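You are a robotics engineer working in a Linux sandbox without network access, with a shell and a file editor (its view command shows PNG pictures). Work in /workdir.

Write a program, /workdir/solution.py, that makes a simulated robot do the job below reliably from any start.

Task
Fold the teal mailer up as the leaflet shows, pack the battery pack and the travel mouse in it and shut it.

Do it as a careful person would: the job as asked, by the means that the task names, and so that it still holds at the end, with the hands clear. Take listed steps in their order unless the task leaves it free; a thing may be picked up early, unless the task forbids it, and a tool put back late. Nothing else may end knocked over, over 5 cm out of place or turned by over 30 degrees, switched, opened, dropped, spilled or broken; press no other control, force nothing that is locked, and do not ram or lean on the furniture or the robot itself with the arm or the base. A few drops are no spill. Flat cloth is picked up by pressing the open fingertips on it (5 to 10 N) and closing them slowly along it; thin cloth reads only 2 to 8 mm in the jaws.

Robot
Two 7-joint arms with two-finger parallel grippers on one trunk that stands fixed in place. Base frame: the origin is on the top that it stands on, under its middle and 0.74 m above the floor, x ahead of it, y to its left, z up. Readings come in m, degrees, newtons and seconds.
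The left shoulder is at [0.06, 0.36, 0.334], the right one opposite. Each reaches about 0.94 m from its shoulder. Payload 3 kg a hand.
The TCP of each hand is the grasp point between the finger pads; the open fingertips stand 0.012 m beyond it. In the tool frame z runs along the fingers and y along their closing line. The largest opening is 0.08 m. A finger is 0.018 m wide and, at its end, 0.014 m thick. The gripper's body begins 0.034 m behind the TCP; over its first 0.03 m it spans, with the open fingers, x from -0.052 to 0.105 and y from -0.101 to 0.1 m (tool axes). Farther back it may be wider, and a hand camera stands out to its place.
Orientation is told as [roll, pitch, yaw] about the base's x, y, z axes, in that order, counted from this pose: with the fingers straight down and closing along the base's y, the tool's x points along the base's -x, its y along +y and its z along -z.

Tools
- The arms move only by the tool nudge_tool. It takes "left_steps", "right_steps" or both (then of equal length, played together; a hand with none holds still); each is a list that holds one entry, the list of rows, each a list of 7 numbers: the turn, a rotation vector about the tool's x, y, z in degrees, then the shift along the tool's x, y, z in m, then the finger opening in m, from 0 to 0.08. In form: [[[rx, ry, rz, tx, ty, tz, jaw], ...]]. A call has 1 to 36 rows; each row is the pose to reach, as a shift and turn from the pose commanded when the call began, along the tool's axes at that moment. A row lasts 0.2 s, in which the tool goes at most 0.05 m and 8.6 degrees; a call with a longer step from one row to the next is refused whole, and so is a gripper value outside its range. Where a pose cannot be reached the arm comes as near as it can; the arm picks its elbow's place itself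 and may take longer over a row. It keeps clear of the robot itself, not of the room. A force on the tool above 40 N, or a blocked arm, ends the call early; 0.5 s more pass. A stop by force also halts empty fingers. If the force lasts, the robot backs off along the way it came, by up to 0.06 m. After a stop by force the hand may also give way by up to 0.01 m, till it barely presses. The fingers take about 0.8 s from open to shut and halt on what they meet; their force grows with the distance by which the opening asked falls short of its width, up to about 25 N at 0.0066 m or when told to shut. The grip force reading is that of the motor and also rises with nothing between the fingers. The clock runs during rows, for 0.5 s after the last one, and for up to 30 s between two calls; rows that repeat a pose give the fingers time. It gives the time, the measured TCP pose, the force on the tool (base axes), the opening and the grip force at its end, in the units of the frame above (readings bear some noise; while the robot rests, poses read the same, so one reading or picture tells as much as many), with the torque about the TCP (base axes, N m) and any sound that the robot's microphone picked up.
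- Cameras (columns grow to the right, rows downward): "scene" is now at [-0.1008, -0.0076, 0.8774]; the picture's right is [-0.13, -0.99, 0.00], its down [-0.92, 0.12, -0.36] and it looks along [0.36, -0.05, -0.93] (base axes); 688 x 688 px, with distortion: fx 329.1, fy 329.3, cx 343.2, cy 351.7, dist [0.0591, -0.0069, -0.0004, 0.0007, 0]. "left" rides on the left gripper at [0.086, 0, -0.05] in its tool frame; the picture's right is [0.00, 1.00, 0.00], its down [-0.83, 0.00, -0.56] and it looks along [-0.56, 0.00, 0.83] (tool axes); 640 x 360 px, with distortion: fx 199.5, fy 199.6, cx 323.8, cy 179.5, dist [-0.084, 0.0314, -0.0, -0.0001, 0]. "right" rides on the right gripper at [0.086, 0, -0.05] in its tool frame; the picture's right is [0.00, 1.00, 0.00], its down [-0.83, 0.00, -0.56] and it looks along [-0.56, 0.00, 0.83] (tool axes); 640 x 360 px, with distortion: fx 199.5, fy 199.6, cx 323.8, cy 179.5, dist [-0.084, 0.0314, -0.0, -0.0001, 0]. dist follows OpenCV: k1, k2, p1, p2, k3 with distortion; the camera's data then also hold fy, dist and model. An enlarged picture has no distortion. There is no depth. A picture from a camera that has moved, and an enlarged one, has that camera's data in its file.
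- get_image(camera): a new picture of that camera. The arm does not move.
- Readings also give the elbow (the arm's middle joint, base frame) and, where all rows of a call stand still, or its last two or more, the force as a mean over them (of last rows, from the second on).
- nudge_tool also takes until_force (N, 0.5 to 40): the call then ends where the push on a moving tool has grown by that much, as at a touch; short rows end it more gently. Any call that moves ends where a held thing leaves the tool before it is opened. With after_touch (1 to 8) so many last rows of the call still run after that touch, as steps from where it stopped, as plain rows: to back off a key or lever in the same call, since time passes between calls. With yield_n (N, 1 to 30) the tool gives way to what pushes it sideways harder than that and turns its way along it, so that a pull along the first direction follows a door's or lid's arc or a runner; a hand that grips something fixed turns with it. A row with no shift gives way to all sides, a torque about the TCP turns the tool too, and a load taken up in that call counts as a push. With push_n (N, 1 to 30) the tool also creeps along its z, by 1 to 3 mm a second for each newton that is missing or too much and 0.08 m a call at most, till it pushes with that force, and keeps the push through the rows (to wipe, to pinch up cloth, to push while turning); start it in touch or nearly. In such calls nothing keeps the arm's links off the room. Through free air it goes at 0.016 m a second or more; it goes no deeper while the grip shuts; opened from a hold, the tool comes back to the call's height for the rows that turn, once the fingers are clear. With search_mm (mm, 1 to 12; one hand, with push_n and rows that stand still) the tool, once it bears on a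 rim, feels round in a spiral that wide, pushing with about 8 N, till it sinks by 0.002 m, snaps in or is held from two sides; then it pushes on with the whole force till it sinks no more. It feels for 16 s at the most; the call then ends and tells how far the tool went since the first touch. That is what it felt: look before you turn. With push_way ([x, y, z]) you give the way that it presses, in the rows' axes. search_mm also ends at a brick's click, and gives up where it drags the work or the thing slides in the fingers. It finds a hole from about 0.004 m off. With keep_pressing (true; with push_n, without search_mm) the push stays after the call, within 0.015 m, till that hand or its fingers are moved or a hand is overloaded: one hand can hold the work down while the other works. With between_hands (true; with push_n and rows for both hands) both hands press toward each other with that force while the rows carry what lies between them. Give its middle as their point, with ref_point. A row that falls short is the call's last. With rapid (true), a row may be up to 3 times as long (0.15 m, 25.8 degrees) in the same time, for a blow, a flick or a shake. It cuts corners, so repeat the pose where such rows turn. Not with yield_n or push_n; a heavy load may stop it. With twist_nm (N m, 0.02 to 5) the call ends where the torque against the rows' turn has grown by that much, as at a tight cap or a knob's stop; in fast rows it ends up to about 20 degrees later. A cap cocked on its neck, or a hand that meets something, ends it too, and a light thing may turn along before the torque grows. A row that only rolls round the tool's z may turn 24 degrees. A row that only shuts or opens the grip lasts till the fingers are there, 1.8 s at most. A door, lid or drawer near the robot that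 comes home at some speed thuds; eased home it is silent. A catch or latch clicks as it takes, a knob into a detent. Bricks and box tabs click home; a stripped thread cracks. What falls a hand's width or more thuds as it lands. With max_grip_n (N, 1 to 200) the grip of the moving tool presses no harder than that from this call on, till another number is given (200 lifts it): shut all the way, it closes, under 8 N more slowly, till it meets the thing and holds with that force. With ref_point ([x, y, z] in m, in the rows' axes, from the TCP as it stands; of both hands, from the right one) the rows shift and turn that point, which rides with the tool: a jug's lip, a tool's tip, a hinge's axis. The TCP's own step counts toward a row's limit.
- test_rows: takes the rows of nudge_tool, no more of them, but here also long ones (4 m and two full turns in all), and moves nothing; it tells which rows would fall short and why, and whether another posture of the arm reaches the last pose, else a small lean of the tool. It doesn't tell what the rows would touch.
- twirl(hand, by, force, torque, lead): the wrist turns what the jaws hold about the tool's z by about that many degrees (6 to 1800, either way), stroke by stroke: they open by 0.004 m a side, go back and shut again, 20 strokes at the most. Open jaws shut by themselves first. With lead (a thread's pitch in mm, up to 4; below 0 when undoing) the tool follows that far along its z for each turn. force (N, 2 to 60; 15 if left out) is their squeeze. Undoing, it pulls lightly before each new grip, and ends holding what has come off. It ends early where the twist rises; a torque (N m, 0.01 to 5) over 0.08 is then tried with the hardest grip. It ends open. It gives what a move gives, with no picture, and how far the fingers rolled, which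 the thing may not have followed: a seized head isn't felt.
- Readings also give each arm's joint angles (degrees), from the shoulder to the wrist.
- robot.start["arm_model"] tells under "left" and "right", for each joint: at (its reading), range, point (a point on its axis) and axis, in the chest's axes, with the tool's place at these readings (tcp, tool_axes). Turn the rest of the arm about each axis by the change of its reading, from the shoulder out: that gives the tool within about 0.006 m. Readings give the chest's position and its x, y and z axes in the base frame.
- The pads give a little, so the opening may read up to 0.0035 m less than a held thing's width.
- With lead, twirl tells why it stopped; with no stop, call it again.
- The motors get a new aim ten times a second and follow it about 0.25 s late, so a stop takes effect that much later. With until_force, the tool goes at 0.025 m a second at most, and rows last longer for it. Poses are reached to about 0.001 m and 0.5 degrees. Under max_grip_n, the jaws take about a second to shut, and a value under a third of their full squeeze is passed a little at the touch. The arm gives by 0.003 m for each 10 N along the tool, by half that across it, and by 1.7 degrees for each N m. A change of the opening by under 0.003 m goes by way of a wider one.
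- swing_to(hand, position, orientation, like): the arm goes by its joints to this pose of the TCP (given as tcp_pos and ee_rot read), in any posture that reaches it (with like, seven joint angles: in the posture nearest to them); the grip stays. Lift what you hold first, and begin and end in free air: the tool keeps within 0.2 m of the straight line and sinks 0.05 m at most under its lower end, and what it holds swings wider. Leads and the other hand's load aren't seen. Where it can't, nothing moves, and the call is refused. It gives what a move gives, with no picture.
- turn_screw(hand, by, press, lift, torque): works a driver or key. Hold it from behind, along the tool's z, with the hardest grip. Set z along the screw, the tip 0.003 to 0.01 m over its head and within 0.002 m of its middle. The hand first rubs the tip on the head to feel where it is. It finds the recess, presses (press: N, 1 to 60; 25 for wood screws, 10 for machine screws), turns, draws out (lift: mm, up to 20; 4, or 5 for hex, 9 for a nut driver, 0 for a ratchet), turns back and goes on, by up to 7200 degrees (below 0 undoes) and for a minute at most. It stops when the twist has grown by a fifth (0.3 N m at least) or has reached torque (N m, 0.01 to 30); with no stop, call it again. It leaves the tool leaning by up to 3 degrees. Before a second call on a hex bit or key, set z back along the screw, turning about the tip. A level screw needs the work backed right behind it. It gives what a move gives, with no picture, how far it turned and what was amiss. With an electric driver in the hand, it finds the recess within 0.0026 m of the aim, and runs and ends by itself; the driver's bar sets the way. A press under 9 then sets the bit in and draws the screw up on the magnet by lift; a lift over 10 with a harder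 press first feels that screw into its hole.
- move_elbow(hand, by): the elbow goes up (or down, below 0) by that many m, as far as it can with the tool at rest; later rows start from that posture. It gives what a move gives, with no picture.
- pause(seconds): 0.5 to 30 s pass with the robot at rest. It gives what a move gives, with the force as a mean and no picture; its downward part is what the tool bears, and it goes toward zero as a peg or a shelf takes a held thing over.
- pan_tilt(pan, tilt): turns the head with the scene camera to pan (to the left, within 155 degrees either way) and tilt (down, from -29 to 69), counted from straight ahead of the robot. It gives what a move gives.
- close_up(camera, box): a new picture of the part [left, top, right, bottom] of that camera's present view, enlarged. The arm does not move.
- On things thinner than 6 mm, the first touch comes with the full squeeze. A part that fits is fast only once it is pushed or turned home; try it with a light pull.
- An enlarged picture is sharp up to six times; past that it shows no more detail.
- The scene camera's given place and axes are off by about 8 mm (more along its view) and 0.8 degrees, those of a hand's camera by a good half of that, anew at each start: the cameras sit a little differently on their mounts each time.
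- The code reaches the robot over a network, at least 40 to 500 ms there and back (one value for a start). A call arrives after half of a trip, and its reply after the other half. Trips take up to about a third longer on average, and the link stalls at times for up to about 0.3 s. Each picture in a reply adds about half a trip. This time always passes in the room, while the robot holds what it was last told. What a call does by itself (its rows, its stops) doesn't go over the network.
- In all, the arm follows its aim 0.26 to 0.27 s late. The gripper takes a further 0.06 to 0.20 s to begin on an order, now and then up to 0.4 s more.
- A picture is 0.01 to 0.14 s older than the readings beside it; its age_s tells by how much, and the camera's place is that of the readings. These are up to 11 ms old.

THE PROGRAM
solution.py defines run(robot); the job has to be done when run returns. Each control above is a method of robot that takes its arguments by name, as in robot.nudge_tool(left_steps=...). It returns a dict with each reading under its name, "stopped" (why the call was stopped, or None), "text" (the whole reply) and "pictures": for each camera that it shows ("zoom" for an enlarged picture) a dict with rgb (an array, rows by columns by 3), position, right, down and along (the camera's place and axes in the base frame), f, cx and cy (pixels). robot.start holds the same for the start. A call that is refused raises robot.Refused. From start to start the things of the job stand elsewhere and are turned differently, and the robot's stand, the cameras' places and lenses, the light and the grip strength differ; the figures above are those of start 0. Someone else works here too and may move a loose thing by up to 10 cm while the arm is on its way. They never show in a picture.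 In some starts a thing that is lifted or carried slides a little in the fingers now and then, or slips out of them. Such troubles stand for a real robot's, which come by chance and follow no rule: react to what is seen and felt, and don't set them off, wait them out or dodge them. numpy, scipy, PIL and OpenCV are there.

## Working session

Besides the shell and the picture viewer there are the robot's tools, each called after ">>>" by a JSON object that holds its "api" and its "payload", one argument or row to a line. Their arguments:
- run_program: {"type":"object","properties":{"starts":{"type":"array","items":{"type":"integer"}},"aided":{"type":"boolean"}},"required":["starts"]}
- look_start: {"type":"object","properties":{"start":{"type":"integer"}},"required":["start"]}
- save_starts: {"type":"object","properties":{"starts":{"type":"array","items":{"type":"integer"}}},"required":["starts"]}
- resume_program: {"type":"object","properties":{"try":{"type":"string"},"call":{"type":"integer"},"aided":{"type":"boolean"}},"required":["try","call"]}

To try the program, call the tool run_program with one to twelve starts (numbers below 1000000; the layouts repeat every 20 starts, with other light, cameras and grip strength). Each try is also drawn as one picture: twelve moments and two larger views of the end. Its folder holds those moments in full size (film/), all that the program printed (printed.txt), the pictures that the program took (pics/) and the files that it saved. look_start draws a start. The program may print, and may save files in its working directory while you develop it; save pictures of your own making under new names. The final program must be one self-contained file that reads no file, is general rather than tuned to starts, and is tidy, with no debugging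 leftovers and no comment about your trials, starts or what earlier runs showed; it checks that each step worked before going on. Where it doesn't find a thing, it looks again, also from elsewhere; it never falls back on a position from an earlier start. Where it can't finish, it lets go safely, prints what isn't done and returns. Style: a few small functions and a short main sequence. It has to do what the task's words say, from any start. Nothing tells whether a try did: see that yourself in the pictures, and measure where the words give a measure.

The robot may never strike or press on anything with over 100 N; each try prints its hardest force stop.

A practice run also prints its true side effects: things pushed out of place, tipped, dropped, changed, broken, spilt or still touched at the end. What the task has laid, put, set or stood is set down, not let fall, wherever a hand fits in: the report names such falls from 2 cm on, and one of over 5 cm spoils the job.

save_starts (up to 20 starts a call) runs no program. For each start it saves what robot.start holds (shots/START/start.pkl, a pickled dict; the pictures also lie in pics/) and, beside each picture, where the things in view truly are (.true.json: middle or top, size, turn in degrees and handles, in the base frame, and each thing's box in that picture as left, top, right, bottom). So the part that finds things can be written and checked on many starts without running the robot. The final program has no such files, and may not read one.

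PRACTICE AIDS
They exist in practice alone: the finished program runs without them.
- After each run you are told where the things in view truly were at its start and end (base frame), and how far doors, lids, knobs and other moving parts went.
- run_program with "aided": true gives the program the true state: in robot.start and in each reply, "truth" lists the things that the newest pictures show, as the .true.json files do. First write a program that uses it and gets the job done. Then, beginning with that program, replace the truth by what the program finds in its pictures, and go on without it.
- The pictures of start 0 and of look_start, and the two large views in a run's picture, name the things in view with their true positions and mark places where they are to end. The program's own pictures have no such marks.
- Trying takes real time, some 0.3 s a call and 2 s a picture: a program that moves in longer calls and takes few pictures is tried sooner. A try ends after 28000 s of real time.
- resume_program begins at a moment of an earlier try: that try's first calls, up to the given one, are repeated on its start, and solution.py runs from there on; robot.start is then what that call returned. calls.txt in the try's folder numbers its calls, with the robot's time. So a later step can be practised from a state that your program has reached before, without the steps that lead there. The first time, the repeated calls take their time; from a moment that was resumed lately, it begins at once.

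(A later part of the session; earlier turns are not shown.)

>>> {"api": "run_program", "payload": {
  "starts": [0,13,16,9],
  "aided": true
}}

```text
start 0: the program ran to its end; ended at 133 s after 42 calls; force stops 0; side effects: none; picture: runs/062_start0/film.png
truly, at the start (base frame, m): teal mailer middle [0.306, -0.037, 0.002], turned 110.0 degrees; battery pack middle [0.272, 0.32, 0.008], turned -108.0 degrees; teal mailer inside top [0.302, -0.038, 0.003], turned 110.0 degrees; travel mouse middle [0.305, -0.38, 0.013], turned 96.0 degrees; teal mailer right front ear middle [0.346, 0.095, 0.002], turned to -0.0 degrees (shut 90.0, open 0.0); teal mailer front wall middle [0.384, -0.009, 0.002], turned to 0.0 degrees (shut 90.0, open 0.0); teal mailer left inner wall middle [0.369, -0.212, 0.002], turned to 0.0 degrees (shut 90.0, open 0.0); teal mailer right wall top middle [0.254, 0.107, 0.002], turned to 0.0 degrees (shut 90.0, open 0.0); teal mailer right inner wall middle [0.243, 0.138, 0.002], turned to 0.0 degrees (shut 90.0, open 0.0); teal mailer right outer wall middle [0.265, 0.076, 0.002], turned to -0.0 degrees (shut 90.0, open 0.0); teal mailer left wall top middle [0.358, -0.181, 0.002], turned to 0.0 degrees (shut 90.0, open 0.0); teal mailer left front ear middle [0.421, -0.114, 0.002], turned to -0.0 degrees (shut 90.0, open 0.0); teal mailer left outer wall middle [0.347, -0.15, 0.002], turned to -0.0 degrees (shut 90.0, open 0.0)
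truly, at the end (base frame, m): teal mailer middle [0.268, -0.048, 0.002], turned 108.0 degrees; battery pack middle [0.272, 0.32, 0.008], turned -108.0 degrees; teal mailer inside top [0.264, -0.05, 0.003], turned 108.0 degrees; travel mouse middle [0.305, -0.38, 0.013], turned 96.0 degrees; teal mailer left inner wall middle [0.327, -0.225, 0.002], turned to -0.0 degrees (shut 90.0, open 0.0); teal mailer left wall top middle [0.317, -0.194, 0.002], turned to -0.0 degrees (shut 90.0, open 0.0); teal mailer left outer wall middle [0.306, -0.163, 0.002], turned to 0.0 degrees (shut 90.0, open 0.0); teal mailer left front ear middle [0.381, -0.128, 0.002], turned to 0.0 degrees (shut 90.0, open 0.0); teal mailer left back ear middle [0.225, -0.18, 0.002], turned to 0.0 degrees (shut 90.0, open 0.0); red trackball ball middle [0.153, -0.482, 0.024], turned 154.0 degrees; small white dish middle [0.153, -0.482, 0.01], turned 154.0 degrees; teal mailer right front ear middle [0.311, 0.083, 0.002], turned to 0.0 degrees (shut 90.0, open 0.0); teal mailer right inner wall middle [0.209, 0.128, 0.002], turned to -0.0 degrees (shut 90.0, open 0.0); teal mailer left lid wing middle [0.143, -0.197, 0.002], turned to 0.0 degrees (shut 90.0, open 0.0); teal mailer right wall top middle [0.219, 0.097, 0.002], turned to -0.0 degrees (shut 90.0, open 0.0); teal mailer front wall middle [0.347, -0.022, 0.002], turned to -0.0 degrees (shut 90.0, open 0.0)
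truly, parts that move: teal mailer right front ear turns from 90 (shut) to 0 (open) degrees: -0 at the start, -0 to -0 on the way, 0 at the end; teal mailer front wall turns from 90 (shut) to 0 (open) degrees: 0 at the start, 0 to 0 on the way, -0 at the end; teal mailer left inner wall turns from 90 (shut) to 0 (open) degrees: 0 at the start, 0 to 0 on the way, -0 at the end; teal mailer right wall top turns from 90 (shut) to 0 (open) degrees: 0 at the start, 0 to 0 on the way, -0 at the end; teal mailer right inner wall turns from 90 (shut) to 0 (open) degrees: 0 at the start, 0 to 0 on the way, -0 at the end; teal mailer right outer wall turns from 90 (shut) to 0 (open) degrees: -0 at the start, -0 to -0 on the way, 0 at the end; teal mailer left wall top turns from 90 (shut) to 0 (open) degrees: 0 at the start, 0 to 0 on the way, -0 at the end; teal mailer left front ear turns from 90 (shut) to 0 (open) degrees: -0 at the start, -0 to -0 on the way, 0 at the end
== survey 0.0
  p01 start   @[0.306, -0.037, 0.002] 110.0 tilt0
  p02 calib   @[0.306, -0.037, 0.002] 110.0 tilt0
  p03 calib   @[0.306, -0.037, 0.002] 110.0 tilt0
  p04 calib   @[0.306, -0.037, 0.002] 110.0 tilt0
  p05 calib   @[0.306, -0.037, 0.002] 110.0 tilt0
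  p06 calib   @[0.306, -0.037, 0.002] 110.0 tilt0
== first 35.2
  p07 flat   @[0.306, -0.037, 0.002] 110.0 tilt0
TXT 50.3 None left hand out of reach, approached as far as the arm can: row 2 (row 2: the arm would meet the other arm; short by 0.013 m and 0.0 degrees)
push t=77 r p[0.4083, -0.0305, 0.0135] d[ 0.1 -0.   0.2] F[0.6, -0.3, 0.7] g0.0 q[ -11   43   46  133  -66   32 -111]
TXT 79.7 None right hand out of reach, approached as far as the arm can: row 8 (row 8: the arm would meet the robot's body; short by 0.0 m and 1.0 degrees)
lifted t=80 r p[0.383, -0.039, 0.017] d[-0.1  0.1  0.2] F[-0.7, 0.8, 0.7] g0.0 q[ -26   57   62  135  -83   50 -102]
folded t=89 r p[0.3519, -0.086, 0.0329] d[-0.1 -0.  -0.1] F[-0.9, -0.9, -0.1] g0.0 q[ -40   65   67  136  -57   61 -124]
  p08 r   @[0.268, -0.048, 0.002] 108.0 tilt0
  p09 fw   @[0.268, -0.048, 0.002] 108.0 tilt0
ERR Trouble('fw')
  p10 s   @[0.268, -0.048, 0.002] 108.0 tilt0

start 13: the program ran to its end; ended at 133 s after 51 calls; force stops 1, the hardest at 40 N; side effects: none; picture: runs/062_start13/film.png
truly, at the start (base frame, m): teal mailer middle [0.331, -0.098, 0.002], turned 126.0 degrees; battery pack middle [0.352, 0.16, 0.008], turned 147.0 degrees; teal mailer inside top [0.328, -0.1, 0.003], turned 126.0 degrees; travel mouse middle [0.305, -0.48, 0.013], turned 96.0 degrees; teal mailer front wall middle [0.398, -0.049, 0.002], turned to 0.0 degrees (shut 90.0, open 0.0); teal mailer left front ear middle [0.463, -0.139, 0.002], turned to -0.0 degrees (shut 90.0, open 0.0); teal mailer right front ear middle [0.332, 0.04, 0.002], turned to -0.0 degrees (shut 90.0, open 0.0); teal mailer left inner wall middle [0.44, -0.248, 0.002], turned to 0.0 degrees (shut 90.0, open 0.0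); teal mailer left outer wall middle [0.402, -0.195, 0.002], turned to -0.0 degrees (shut 90.0, open 0.0); teal mailer left wall top middle [0.421, -0.222, 0.002], turned to 0.0 degrees (shut 90.0, open 0.0); teal mailer right outer wall middle [0.26, 0.0, 0.002], turned to -0.0 degrees (shut 90.0, open 0.0); teal mailer right wall top middle [0.241, 0.026, 0.002], turned to 0.0 degrees (shut 90.0, open 0.0); teal mailer left back ear middle [0.33, -0.236, 0.002], turned to 0.0 degrees (shut 90.0, open 0.0); teal mailer right inner wall middle [0.222, 0.052, 0.002], turned to 0.0 degrees (shut 90.0, open 0.0); teal mailer left lid wing middle [0.256, -0.277, 0.002], turned to 0.0 degrees (shut 90.0, open 0.0); teal mailer back wall middle [0.264, -0.147, 0.002], turned to -0.0 degrees (shut 90.0, open 0.0)
truly, at the end (base frame, m): teal mailer middle [0.322, -0.107, 0.002], turned 126.0 degrees; battery pack middle [0.393, 0.371, 0.008], turned -177.0 degrees; teal mailer inside top [0.318, -0.109, 0.003], turned 126.0 degrees; travel mouse middle [0.305, -0.48, 0.013], turned 96.0 degrees; teal mailer left inner wall middle [0.43, -0.258, 0.002], turned to -0.0 degrees (shut 90.0, open 0.0); teal mailer left wall top middle [0.411, -0.231, 0.002], turned to -0.0 degrees (shut 90.0, open 0.0); teal mailer left back ear middle [0.32, -0.245, 0.002], turned to 0.1 degrees (shut 90.0, open 0.0); teal mailer left outer wall middle [0.392, -0.205, 0.002], turned to 0.0 degrees (shut 90.0, open 0.0); teal mailer left lid wing middle [0.246, -0.286, 0.002], turned to 0.0 degrees (shut 90.0, open 0.0); teal mailer left front ear middle [0.453, -0.149, 0.002], turned to 0.0 degrees (shut 90.0, open 0.0); teal mailer back wall middle [0.254, -0.156, 0.002], turned to 0.0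 degrees (shut 90.0, open 0.0); teal mailer lid middle [0.187, -0.203, 0.002], turned to -0.0 degrees (shut 90.0, open 0.0); teal mailer front wall middle [0.389, -0.058, 0.002], turned to 0.8 degrees (shut 90.0, open 0.0); teal mailer tuck flap middle [0.124, -0.249, 0.002], turned to 0.0 degrees (shut 90.0, open 0.0); teal mailer right front ear middle [0.323, 0.031, 0.002], turned to 0.0 degrees (shut 90.0, open 0.0); red trackball ball middle [0.105, -0.582, 0.024], turned -162.0 degrees
truly, parts that move: teal mailer front wall turns from 90 (shut) to 0 (open) degrees: 0 at the start, 0 to 0.9 on the way, 0.8 at the end; teal mailer left front ear turns from 90 (shut) to 0 (open) degrees: -0 at the start, -0 to -0 on the way, 0 at the end; teal mailer right front ear turns from 90 (shut) to 0 (open) degrees: -0 at the start, -0 to -0 on the way, 0 at the end; teal mailer left inner wall turns from 90 (shut) to 0 (open) degrees: 0 at the start, 0 to 0 on the way, -0 at the end; teal mailer left outer wall turns from 90 (shut) to 0 (open) degrees: -0 at the start, -0 to 0.3 on the way, 0 at the end; teal mailer left wall top turns from 90 (shut) to 0 (open) degrees: 0 at the start, 0 to 0 on the way, -0 at the end; teal mailer right outer wall turns from 90 (shut) to 0 (open) degrees: -0 at the start, -0 to 0.1 on the way, 0 at the end; teal mailer right wall top turns from 90 (shut) to 0 (open) degrees: 0 at the start, 0 to 0 on the way, -0 at the end
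== survey 0.0
  p01 start   @[0.331, -0.098, 0.002] 126.0 tilt0
  p02 calib   @[0.331, -0.098, 0.002] 126.0 tilt0
  p03 calib   @[0.331, -0.098, 0.002] 126.0 tilt0
  p04 calib   @[0.331, -0.098, 0.002] 126.0 tilt0
  p05 calib   @[0.331, -0.098, 0.002] 126.0 tilt0
  p06 calib   @[0.331, -0.098, 0.002] 126.0 tilt0
  p07 low   @[0.331, -0.098, 0.002] 126.0 tilt0
item t=42 l p[0.3513, 0.159, 0.0178] d[-0.7 -1.  -1. ] F[-0.3, -1.2, 0.0] g0.0314 q[ 35  18  -1 161  -1   1   2]
shifted t=48 l p[0.393, 0.3716, 0.02] d[ 0.2 -0.   0.7] F[0.1, 0.0, -0.1] g0.0314 q[  0  17   0 164   8  -1  -5]
  p08 parked   @[0.331, -0.098, 0.002] 126.0 tilt0
== first 56.1
  p09 flat   @[0.331, -0.098, 0.002] 126.0 tilt0
STOP 79.2 stopped in row 7 (left hand): the force on the tool passed its limit at 40 N (the readings are from after the stop); the commanded pose is now the mea
push t=79 r p[0.443, -0.0501, 0.0132] d[ 0.   0.  -0.3] F[0.0, 0.3, -0.9] g0.0 q[  43   29   -3  136    7   14 -183]
TXT 82.1 None right hand out of reach, approached as far as the arm can: row 7 (row 7: the arm would meet the robot's body; short by 0.0 m and 1.0 degrees)
lifted t=82 r p[0.431, -0.0584, 0.0174] d[ 0.2 -0.1  0. ] F[1.3, -0.8, 0.1] g0.0 q[  76   33  -29  136   45   21 -209]
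folded t=91 r p[0.3898, -0.1318, 0.0325] d[ 0.8  0.3 -0.5] F[-0.2, -1.2, 0.5] g0.0 q[  61   27  -26  136   25   49 -201]
  p10 r   @[0.322, -0.107, 0.002] 126.0 tilt0
  p11 fw   @[0.322, -0.107, 0.002] 126.0 tilt0
ERR Trouble('fw')
  p12 s   @[0.322, -0.107, 0.002] 126.0 tilt0

start 16: the program ran to its end; ended at 133 s after 51 calls; force stops 1, the hardest at 40 N; side effects: none; picture: runs/062_start16/film.png
truly, at the start (base frame, m): teal mailer middle [0.213, -0.109, 0.002], turned 78.0 degrees; battery pack middle [0.313, 0.149, 0.008], turned -175.0 degrees; teal mailer inside top [0.209, -0.108, 0.003], turned 78.0 degrees; travel mouse middle [0.255, -0.48, 0.013], turned 96.0 degrees; blue test lead middle [0.04, -0.887, 0.003]; blue test plug middle [-0.058, -0.845, 0.006], turned 90.0 degrees; blue test plug middle [-0.058, -0.929, 0.006], turned 90.0 degrees; red trackball ball middle [0.094, -0.55, 0.024], turned -147.0 degrees; small white dish middle [0.094, -0.55, 0.01], turned -147.0 degrees; white test plug middle [-0.058, -0.977, 0.006], turned 90.0 degrees; white test lead middle [0.04, -1.019, 0.003]; white test plug middle [-0.058, -1.061, 0.006], turned 90.0 degrees; teal mailer right front ear middle [0.317, -0.017, 0.002], turned to -0.0 degrees (shut 90.0, open 0.0); teal mailer front wall middle [0.295, -0.126, 0.002], turned to 0.0 degrees (shut 90.0, open 0.0)
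truly, at the end (base frame, m): teal mailer middle [0.183, -0.108, 0.002], turned 69.0 degrees; battery pack middle [0.391, 0.372, 0.008], turned -133.0 degrees; teal mailer inside top [0.179, -0.107, 0.003], turned 69.0 degrees; travel mouse middle [0.255, -0.48, 0.013], turned 96.0 degrees; teal mailer left front ear middle [0.213, -0.239, 0.019], turned to 0.0 degrees (shut 90.0, open 0.0); teal mailer front wall middle [0.254, -0.136, 0.02], turned to 39.6 degrees (shut 90.0, open 0.0); teal mailer left wall top middle [0.128, -0.251, 0.002], turned to -0.1 degrees (shut 90.0, open 0.0); teal mailer left outer wall middle [0.139, -0.221, 0.002], turned to 0.2 degrees (shut 90.0, open 0.0); teal mailer left inner wall middle [0.116, -0.282, 0.002], turned to -0.0 degrees (shut 90.0, open 0.0); teal mailer right front ear middle [0.293, -0.032, 0.019], turned to -0.0 degrees (shut 90.0, open 0.0); teal mailer right inner wall middle [0.249, 0.065, 0.002], turned to -0.0 degrees (shut 90.0, open 0.0); red trackball ball middle [0.094, -0.55, 0.024], turned -147.0 degrees; teal mailer right wall top middle [0.238, 0.035, 0.002], turned to -0.0 degrees (shut 90.0, open 0.0); small white dish middle [0.094, -0.55, 0.01], turned -147.0 degrees
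truly, parts that move: teal mailer right front ear turns from 90 (shut) to 0 (open) degrees: -0 at the start, -0 to -0 on the way, -0 at the end; teal mailer front wall turns from 90 (shut) to 0 (open) degrees: 0 at the start, 0 to 72.5 on the way, 39.6 at the end; teal mailer right inner wall turns from 90 (shut) to 0 (open) degrees: 0 at the start, 0 to 0 on the way, -0 at the end; teal mailer right wall top turns from 90 (shut) to 0 (open) degrees: 0 at the start, 0 to 0 on the way, -0 at the end; teal mailer left front ear turns from 90 (shut) to 0 (open) degrees: -0 at the start, -0 to -0 on the way, 0 at the end; teal mailer left inner wall turns from 90 (shut) to 0 (open) degrees: 0 at the start, 0 to 0 on the way, -0 at the end; teal mailer left wall top turns from 90 (shut) to 0 (open) degrees: 0 at the start, -0.1 to 0 on the way, -0.1 at the end; teal mailer left outer wall turns from 90 (shut) to 0 (open) degrees: -0 at the start, -0 to 0.3 on the way, 0.2 at the end
== survey 0.0
  p01 start   @[0.213, -0.109, 0.002] 78.0 tilt0
  p02 calib   @[0.213, -0.109, 0.002] 78.0 tilt0
  p03 calib   @[0.213, -0.109, 0.002] 78.0 tilt0
  p04 calib   @[0.213, -0.109, 0.002] 78.0 tilt0
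  p05 calib   @[0.213, -0.109, 0.002] 78.0 tilt0
  p06 calib   @[0.213, -0.109, 0.002] 78.0 tilt0
  p07 low   @[0.213, -0.109, 0.002] 78.0 tilt0
item t=41 l p[0.312, 0.1489, 0.0191] d[-1.  -0.1  0.3] F[0.3, -0.2, 0.4] g0.0314 q[ 39  17  -1 165  -5  -2  49]
shifted t=46 l p[0.3912, 0.3714, 0.0195] d[-1.6 -0.2  0.2] F[0.0, 0.1, -0.8] g0.0314 q[ -1  17   1 164   5  -1  41]
  p08 parked   @[0.213, -0.109, 0.002] 78.0 tilt0
== first 55.0
  p09 flat   @[0.213, -0.109, 0.002] 78.0 tilt0
push t=77 r p[0.3249, -0.1621, 0.0131] d[ 1.6 -0.5  0. ] F[10.7, -3.1, 0.1] g0.0 q[ 141  -39 -126  155  -91   31  -69]
lifted t=84 r p[0.3133, -0.1559, 0.0498] d[ 1.2 -0.3  0.4] F[7.3, -2.7, 0.7] g0.0 q[ 138  -41 -111  151  -57   54  -90]
STOP 91.8 stopped in row 11 (left hand): the force on the tool passed its limit at 40 N (the readings are from after the stop); the commanded pose is now the me
folded t=92 r p[0.2762, -0.1603, 0.059] d[0. 0. 0.] F[2.4, -1.7, -0.7] g0.0 q[ 136  -18 -113  171  -25    7 -120]
  p10 r FW=72  @[0.204, -0.109, 0.002] 77.0 tilt1
  p11 fw FW=40  @[0.183, -0.108, 0.002] 69.0 tilt0
ERR Trouble('fw')
  p12 s FW=40  @[0.183, -0.108, 0.002] 69.0 tilt0

start 9: the program ran to its end; ended at 129 s after 51 calls; force stops 0; side effects: none; picture: runs/062_start9/film.png
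truly, at the start (base frame, m): teal mailer middle [0.257, -0.142, 0.002], turned 111.0 degrees; battery pack middle [0.416, 0.007, 0.008], turned -121.0 degrees; teal mailer inside top [0.253, -0.144, 0.003], turned 111.0 degrees; travel mouse middle [0.301, -0.479, 0.013], turned 95.0 degrees; teal mailer front wall middle [0.335, -0.113, 0.002], turned to 0.0 degrees (shut 90.0, open 0.0); teal mailer right front ear middle [0.295, -0.01, 0.002], turned to -0.0 degrees (shut 90.0, open 0.0); teal mailer left front ear middle [0.373, -0.218, 0.002], turned to -0.0 degrees (shut 90.0, open 0.0); teal mailer left inner wall middle [0.322, -0.316, 0.002], turned to 0.0 degrees (shut 90.0, open 0.0); teal mailer right outer wall middle [0.214, -0.03, 0.002], turned to -0.0 degrees (shut 90.0, open 0.0); teal mailer left wall top middle [0.311, -0.286, 0.002], turned to 0.0 degrees (shut 90.0, open 0.0); teal mailer right wall top middle [0.203, 0.001, 0.002], turned to 0.0 degrees (shut 90.0, open 0.0); teal mailer right inner wall middle [0.192, 0.031, 0.002], turned to 0.0 degrees (shut 90.0, open 0.0); teal mailer left outer wall middle [0.299, -0.255, 0.002], turned to -0.0 degrees (shut 90.0, open 0.0)
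truly, at the end (base frame, m): teal mailer middle [0.254, -0.143, 0.002], turned 111.0 degrees; battery pack middle [0.392, 0.371, 0.008], turned -74.0 degrees; teal mailer inside top [0.251, -0.145, 0.003], turned 111.0 degrees; travel mouse middle [0.301, -0.479, 0.013], turned 95.0 degrees; teal mailer left inner wall middle [0.322, -0.316, 0.002], turned to -0.0 degrees (shut 90.0, open 0.0); teal mailer left wall top middle [0.31, -0.286, 0.002], turned to -0.0 degrees (shut 90.0, open 0.0); teal mailer left front ear middle [0.371, -0.217, 0.002], turned to 0.0 degrees (shut 90.0, open 0.0); teal mailer left outer wall middle [0.298, -0.256, 0.002], turned to 0.2 degrees (shut 90.0, open 0.0); teal mailer left back ear middle [0.218, -0.277, 0.002], turned to 0.0 degrees (shut 90.0, open 0.0); teal mailer front wall middle [0.332, -0.113, 0.002], turned to 0.6 degrees (shut 90.0, open 0.0); teal mailer left lid wing middle [0.136, -0.298, 0.002], turned to 0.0 degrees (shut 90.0, open 0.0); teal mailer back wall middle [0.176, -0.174, 0.002], turned to 0.0 degrees (shut 90.0, open 0.0); teal mailer lid middle [0.1, -0.203, 0.002], turned to -0.0 degrees (shut 90.0, open 0.0); teal mailer right front ear middle [0.291, -0.01, 0.002], turned to -0.0 degrees (shut 90.0, open 0.0)
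truly, parts that move: teal mailer front wall turns from 90 (shut) to 0 (open) degrees: 0 at the start, 0 to 5.6 on the way, 0.6 at the end; teal mailer right front ear turns from 90 (shut) to 0 (open) degrees: -0 at the start, -0 to -0 on the way, -0 at the end; teal mailer left front ear turns from 90 (shut) to 0 (open) degrees: -0 at the start, -0 to -0 on the way, 0 at the end; teal mailer left inner wall turns from 90 (shut) to 0 (open) degrees: 0 at the start, 0 to 0 on the way, -0 at the end; teal mailer right outer wall turns from 90 (shut) to 0 (open) degrees: -0 at the start, -0 to 0.1 on the way, 0 at the end; teal mailer left wall top turns from 90 (shut) to 0 (open) degrees: 0 at the start, 0 to 0 on the way, -0 at the end; teal mailer right wall top turns from 90 (shut) to 0 (open) degrees: 0 at the start, 0 to 0 on the way, 0 at the end; teal mailer right inner wall turns from 90 (shut) to 0 (open) degrees: 0 at the start, 0 to 0 on the way, -0 at the end
== survey 0.0
  p01 start   @[0.257, -0.142, 0.002] 111.0 tilt0
  p02 calib   @[0.257, -0.142, 0.002] 111.0 tilt0
  p03 calib   @[0.257, -0.142, 0.002] 111.0 tilt0
  p04 calib   @[0.257, -0.142, 0.002] 111.0 tilt0
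  p05 calib   @[0.257, -0.142, 0.002] 111.0 tilt0
  p06 calib   @[0.257, -0.142, 0.002] 111.0 tilt0
  p07 low   @[0.257, -0.142, 0.002] 111.0 tilt0
item t=40 l p[0.4156, 0.0065, 0.0194] d[-0.4 -0.5  0.6] F[0.8, 0.4, 0.4] g0.0533 q[ 43  29   2 134  -2  17  16]
shifted t=47 l p[0.3911, 0.371, 0.0195] d[-1.7 -0.6  0.2] F[-0.1, 0.1, 0.7] g0.0533 q[  0  17   2 164  14  -2   4]
  p08 parked   @[0.257, -0.142, 0.002] 111.0 tilt0
== first 54.9
  p09 flat   @[0.257, -0.142, 0.002] 111.0 tilt0
push t=78 r p[0.3786, -0.1268, 0.0151] d[ 1.6  0.3 -0.1] F[10.4, 1.8, -0.3] g0.0002 q[  56   23  -11  152   40    6 -195]
TXT 81.1 None right hand out of reach, approached as far as the arm can: row 14 (row 14: the arm would meet the robot's body; short by 0.0 m and 1.0 degrees)
lifted t=81 r p[0.376, -0.125, 0.0193] d[ 1.9  0.5 -0.1] F[12.6, 3.7, -0.4] g0.0002 q[  96   33  -44  149   43   18 -187]
TXT 82.3 None right hand out of reach, approached as far as the arm can: row 3 (row 3: the arm would meet the other arm; short by 0.008 m and 0.0 degrees)
folded t=89 r p[0.304, -0.1914, 0.0329] d[ 0.4 -0.6 -0.1] F[0.0, -0.1, -0.5] g0.0002 q[  78   19  -41  155   42   42 -203]
  p10 r   @[0.254, -0.145, 0.002] 111.0 tilt0
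  p11 fw   @[0.254, -0.143, 0.002] 111.0 tilt0
ERR Trouble('fw')
  p12 s   @[0.254, -0.143, 0.002] 111.0 tilt0
```

```bash
cd /workdir && cat dev/base.py
```

```text
from collections import namedtuple

import cv2
import numpy as np
from scipy.optimize import least_squares
from scipy.spatial.transform import Rotation

X, Y, Z = np.eye(3)
MM = 0.001
HANDS = ("left", "right")
SHOULDER = {"left": np.array([0.06, 0.36, 0.334]), "right": np.array([0.06, -0.36, 0.334])}
FINGERS_DOWN = np.diag([-1.0, 1.0, -1.0])
TIP = 12.3 * MM          # fingertips beyond the TCP
HALF_WIDE = 9 * MM       # half a finger's width
FINGER = 14 * MM         # a finger's thickness
WIDE_OPEN = 0.08
GIVE = np.array([0.15, 0.15, 0.3]) * MM    # how far the arm gives per newton, in tool axes


class Trouble(Exception):
    """A step did not work out."""


def sin(deg):
    return np.sin(np.radians(deg))


def cos(deg):
    return np.cos(np.radians(deg))


def unit(v):
    return np.asarray(v, float) / np.linalg.norm(v)


def turn(axis, deg):
    return Rotation.from_rotvec(unit(axis) * np.radians(deg)).as_matrix()


def heading(v):
    return np.degrees(np.arctan2(v[1], v[0]))


def wrap(deg, middle=0.0):
    return (deg - middle + 180) % 360 - 180 + middle


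def other(hand):
    return "left" if hand == "right" else "right"


def axes(wrist, camera):
    """Tool axes with the wrist that way from the fingers and the camera on that side."""
    z = -unit(wrist)
    x = unit(camera - z * (z @ camera))
    return np.column_stack([x, np.cross(z, x), z])


def leaning(R, *leans):
    """Tool axes R tipped, in turn, towards each level direction by its angle."""
    for way, deg in leans:
        R = turn(np.cross(Z, way), deg) @ R
    return R


def placed(point, R, spot=(0, 0, TIP)):
    """The tool pose that puts a spot of the hand (tool axes) at a point."""
    return point - R @ np.asarray(spot, float), R


def standing(point, R, jaw=0.0):
    """The tool pose with the fingertips over a point and their lowest corner at its height."""
    rise = abs(R[2, 0]) * HALF_WIDE + abs(R[2, 1]) * (jaw / 2 + FINGER)
    return placed(point + Z * rise, R)


def shifted(pose, by):
    return (pose[0] + by, *pose[1:])


def wrist_roll(hand, point, camera):
    """The last joint's angle for an upright hand at a point with its camera on that side."""
    return wrap(np.sign(SHOULDER[hand][1]) * (heading(-camera) - heading(point - SHOULDER[hand])), -45)


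class Frame:
    """A place on the table with a heading; points in it are given in mm."""

    def __init__(self, origin, yaw):
        self.origin = np.array([origin[0], origin[1], 0.0])
        self.yaw = yaw
        self.R = turn(Z, yaw)
        self.x, self.y = self.R[:, 0], self.R[:, 1]

    def at(self, x, y, z=0.0):
        return self.origin + self.R @ np.array([x, y, z]) * MM

    def local(self, point):
        return (point - self.origin) @ self.R / MM

    def side(self, hand):
        """Which way along x that hand's arm lies."""
        return np.sign(self.x[1] * SHOULDER[hand][1])


class Rig:
    """The robot, moved by poses in the base frame: (position, axes) or (position, axes, jaw)."""

    def __init__(self, robot):
        self.robot = robot
        self.now = robot.start
        self.told = {}
        self.jaw = {h: float(np.clip(self.gap(h), 0, WIDE_OPEN)) for h in HANDS}
        self.settle(*HANDS)

    def pose(self, hand):
        R = Rotation.from_euler("xyz", self.now[hand + "_ee_rot"], degrees=True).as_matrix()
        return np.array(self.now[hand + "_tcp_pos"]), R @ FINGERS_DOWN

    def force(self, hand):
        return np.array(self.now[hand + "_contact_force"])

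    def gap(self, hand):
        return self.now[hand + "_finger_gap"]

    def settle(self, *hands):
        for hand in hands:
            self.told[hand] = self.pose(hand)

    def aim(self, hand):
        """The commanded pose; after a push it is worked out from how far the arm has given."""
        p, R = self.pose(hand)
        return self.told.get(hand) or (p - R @ (GIVE * (R.T @ self.force(hand))), R)

    def rows(self, hand, way, step, spin):
        (p, R), jaw, rows = self.aim(hand), self.jaw[hand], []
        for pose in way:
            q, Q = pose[:2]
            jaw = pose[2] if len(pose) > 2 else jaw
            twist = Rotation.from_matrix(R.T @ Q).as_rotvec()
            need = max(np.linalg.norm(q - p) / step, np.degrees(np.linalg.norm(twist)) / spin)
            count = max(1, int(np.ceil(need - 1e-6)))
            for part in np.arange(1, count + 1) / count:
                rows.append((p + (q - p) * part, R @ Rotation.from_rotvec(twist * part).as_matrix(), jaw))
            p, R = q, Q
        return rows

    def move(self, ways, step=0.03, spin=8.0, push_way=None, **options):
        """Lead each hand through its poses; tells whether they got through without a stop."""
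        paths = {hand: self.rows(hand, way, step, spin) for hand, way in ways.items()}
        length = max(map(len, paths.values()))
        for first in range(0, length, 36):
            call, ends = dict(options), {}
            for hand, path in paths.items():
                p, R = self.aim(hand)
                part = [path[min(i, len(path) - 1)] for i in range(first, min(first + 36, length))]
                call[hand + "_steps"] = [[[*Rotation.from_matrix(R.T @ Q).as_rotvec(degrees=True).tolist(),
                                           *(R.T @ (q - p)).tolist(), float(jaw)] for q, Q, jaw in part]]
                ends[hand] = part[-1]
                if push_way is not None:
                    call["push_way"] = (R.T @ push_way).tolist()
            self.now = self.robot.nudge_tool(**call)
            for hand, (q, Q, self.jaw[hand]) in ends.items():
                if "push_n" in options:
                    self.told.pop(hand, None)
                elif hand in self.told:
                    self.told[hand] = q, Q
                elif np.linalg.norm(self.force(hand)) < 2.5:
                    self.settle(hand)
            if self.now["stopped"] or "out of reach" in self.now["text"]:
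                self.settle(*self.told)
                return False
        return True

    def go(self, hand, *way, **options):
        return self.move({hand: way}, **options)

    def grip(self, hand, jaw, **options):
        return self.go(hand, (*self.aim(hand), jaw), **options)

    def push(self, hand, way, newtons, seconds=1.4, **options):
        return self.go(hand, *[self.aim(hand)] * round(seconds / 0.2), push_way=way, push_n=newtons, **options)

    def feel(self, hand):
        """The force on a resting hand, as a mean over a second."""
        self.wait(1.0)
        return self.force(hand)

    def wait(self, seconds):
        self.now = self.robot.pause(seconds=seconds)

    def posture(self, hand, p, R):
        """Joint angles for a pose with the elbow as nearly straight up as the joints' ranges allow."""
        arm = self.robot.start["arm_model"][hand]
        chest, (low, high) = np.array(self.robot.start["chest position"]), np.array(arm["range"]).T
        bearing = heading(p - SHOULDER[hand]) * np.sign(SHOULDER[hand][1])
        wish, weight = np.array([-bearing, 20, 0, 150, 0, 20, 0]), np.array([3, 1, 3, 0, 1, 1, 0]) / 100

        def miss(q):
            tcp, tool = np.array(arm["tcp"]), np.array(arm["tool_axes"]).T
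            turns = Rotation.from_rotvec(np.array(arm["axis"]) * (q - arm["at"])[:, None], degrees=True).as_matrix()
            for point, T in zip(arm["point"][::-1], turns[::-1]):
                tcp, tool = point + T @ (tcp - point), T @ tool
            return np.r_[(chest + tcp - p) * 200, (tool - R).ravel() * 40, (q - wish) * weight]

        guesses = [wish + [0, 0, 0, 0, wrist, 0, wrap(wrist_roll(hand, p, R[:, 0]) - wrist, -45)] for wrist in (0, 80, -80)]
        fits = [least_squares(miss, np.clip(q, low + 9, high - 9), bounds=(low + 8, high - 5), max_nfev=50) for q in guesses]
        return min(fits, key=lambda fit: fit.cost).x

    def swing(self, hand, pose):
        p, R = pose[:2]
        rpy, like = Rotation.from_matrix(R @ FINGERS_DOWN).as_euler("xyz", degrees=True), self.posture(hand, p, R)
        for _ in range(2):
            self.now = self.robot.swing_to(hand=hand, position=p.tolist(), orientation=rpy.tolist(), like=like.tolist())
            self.settle(hand)
            if self.now["stopped"]:
                self.settle(*self.told)
            if np.abs(self.now[hand + "_joint angles"] - like).max() < 45:
                break
```

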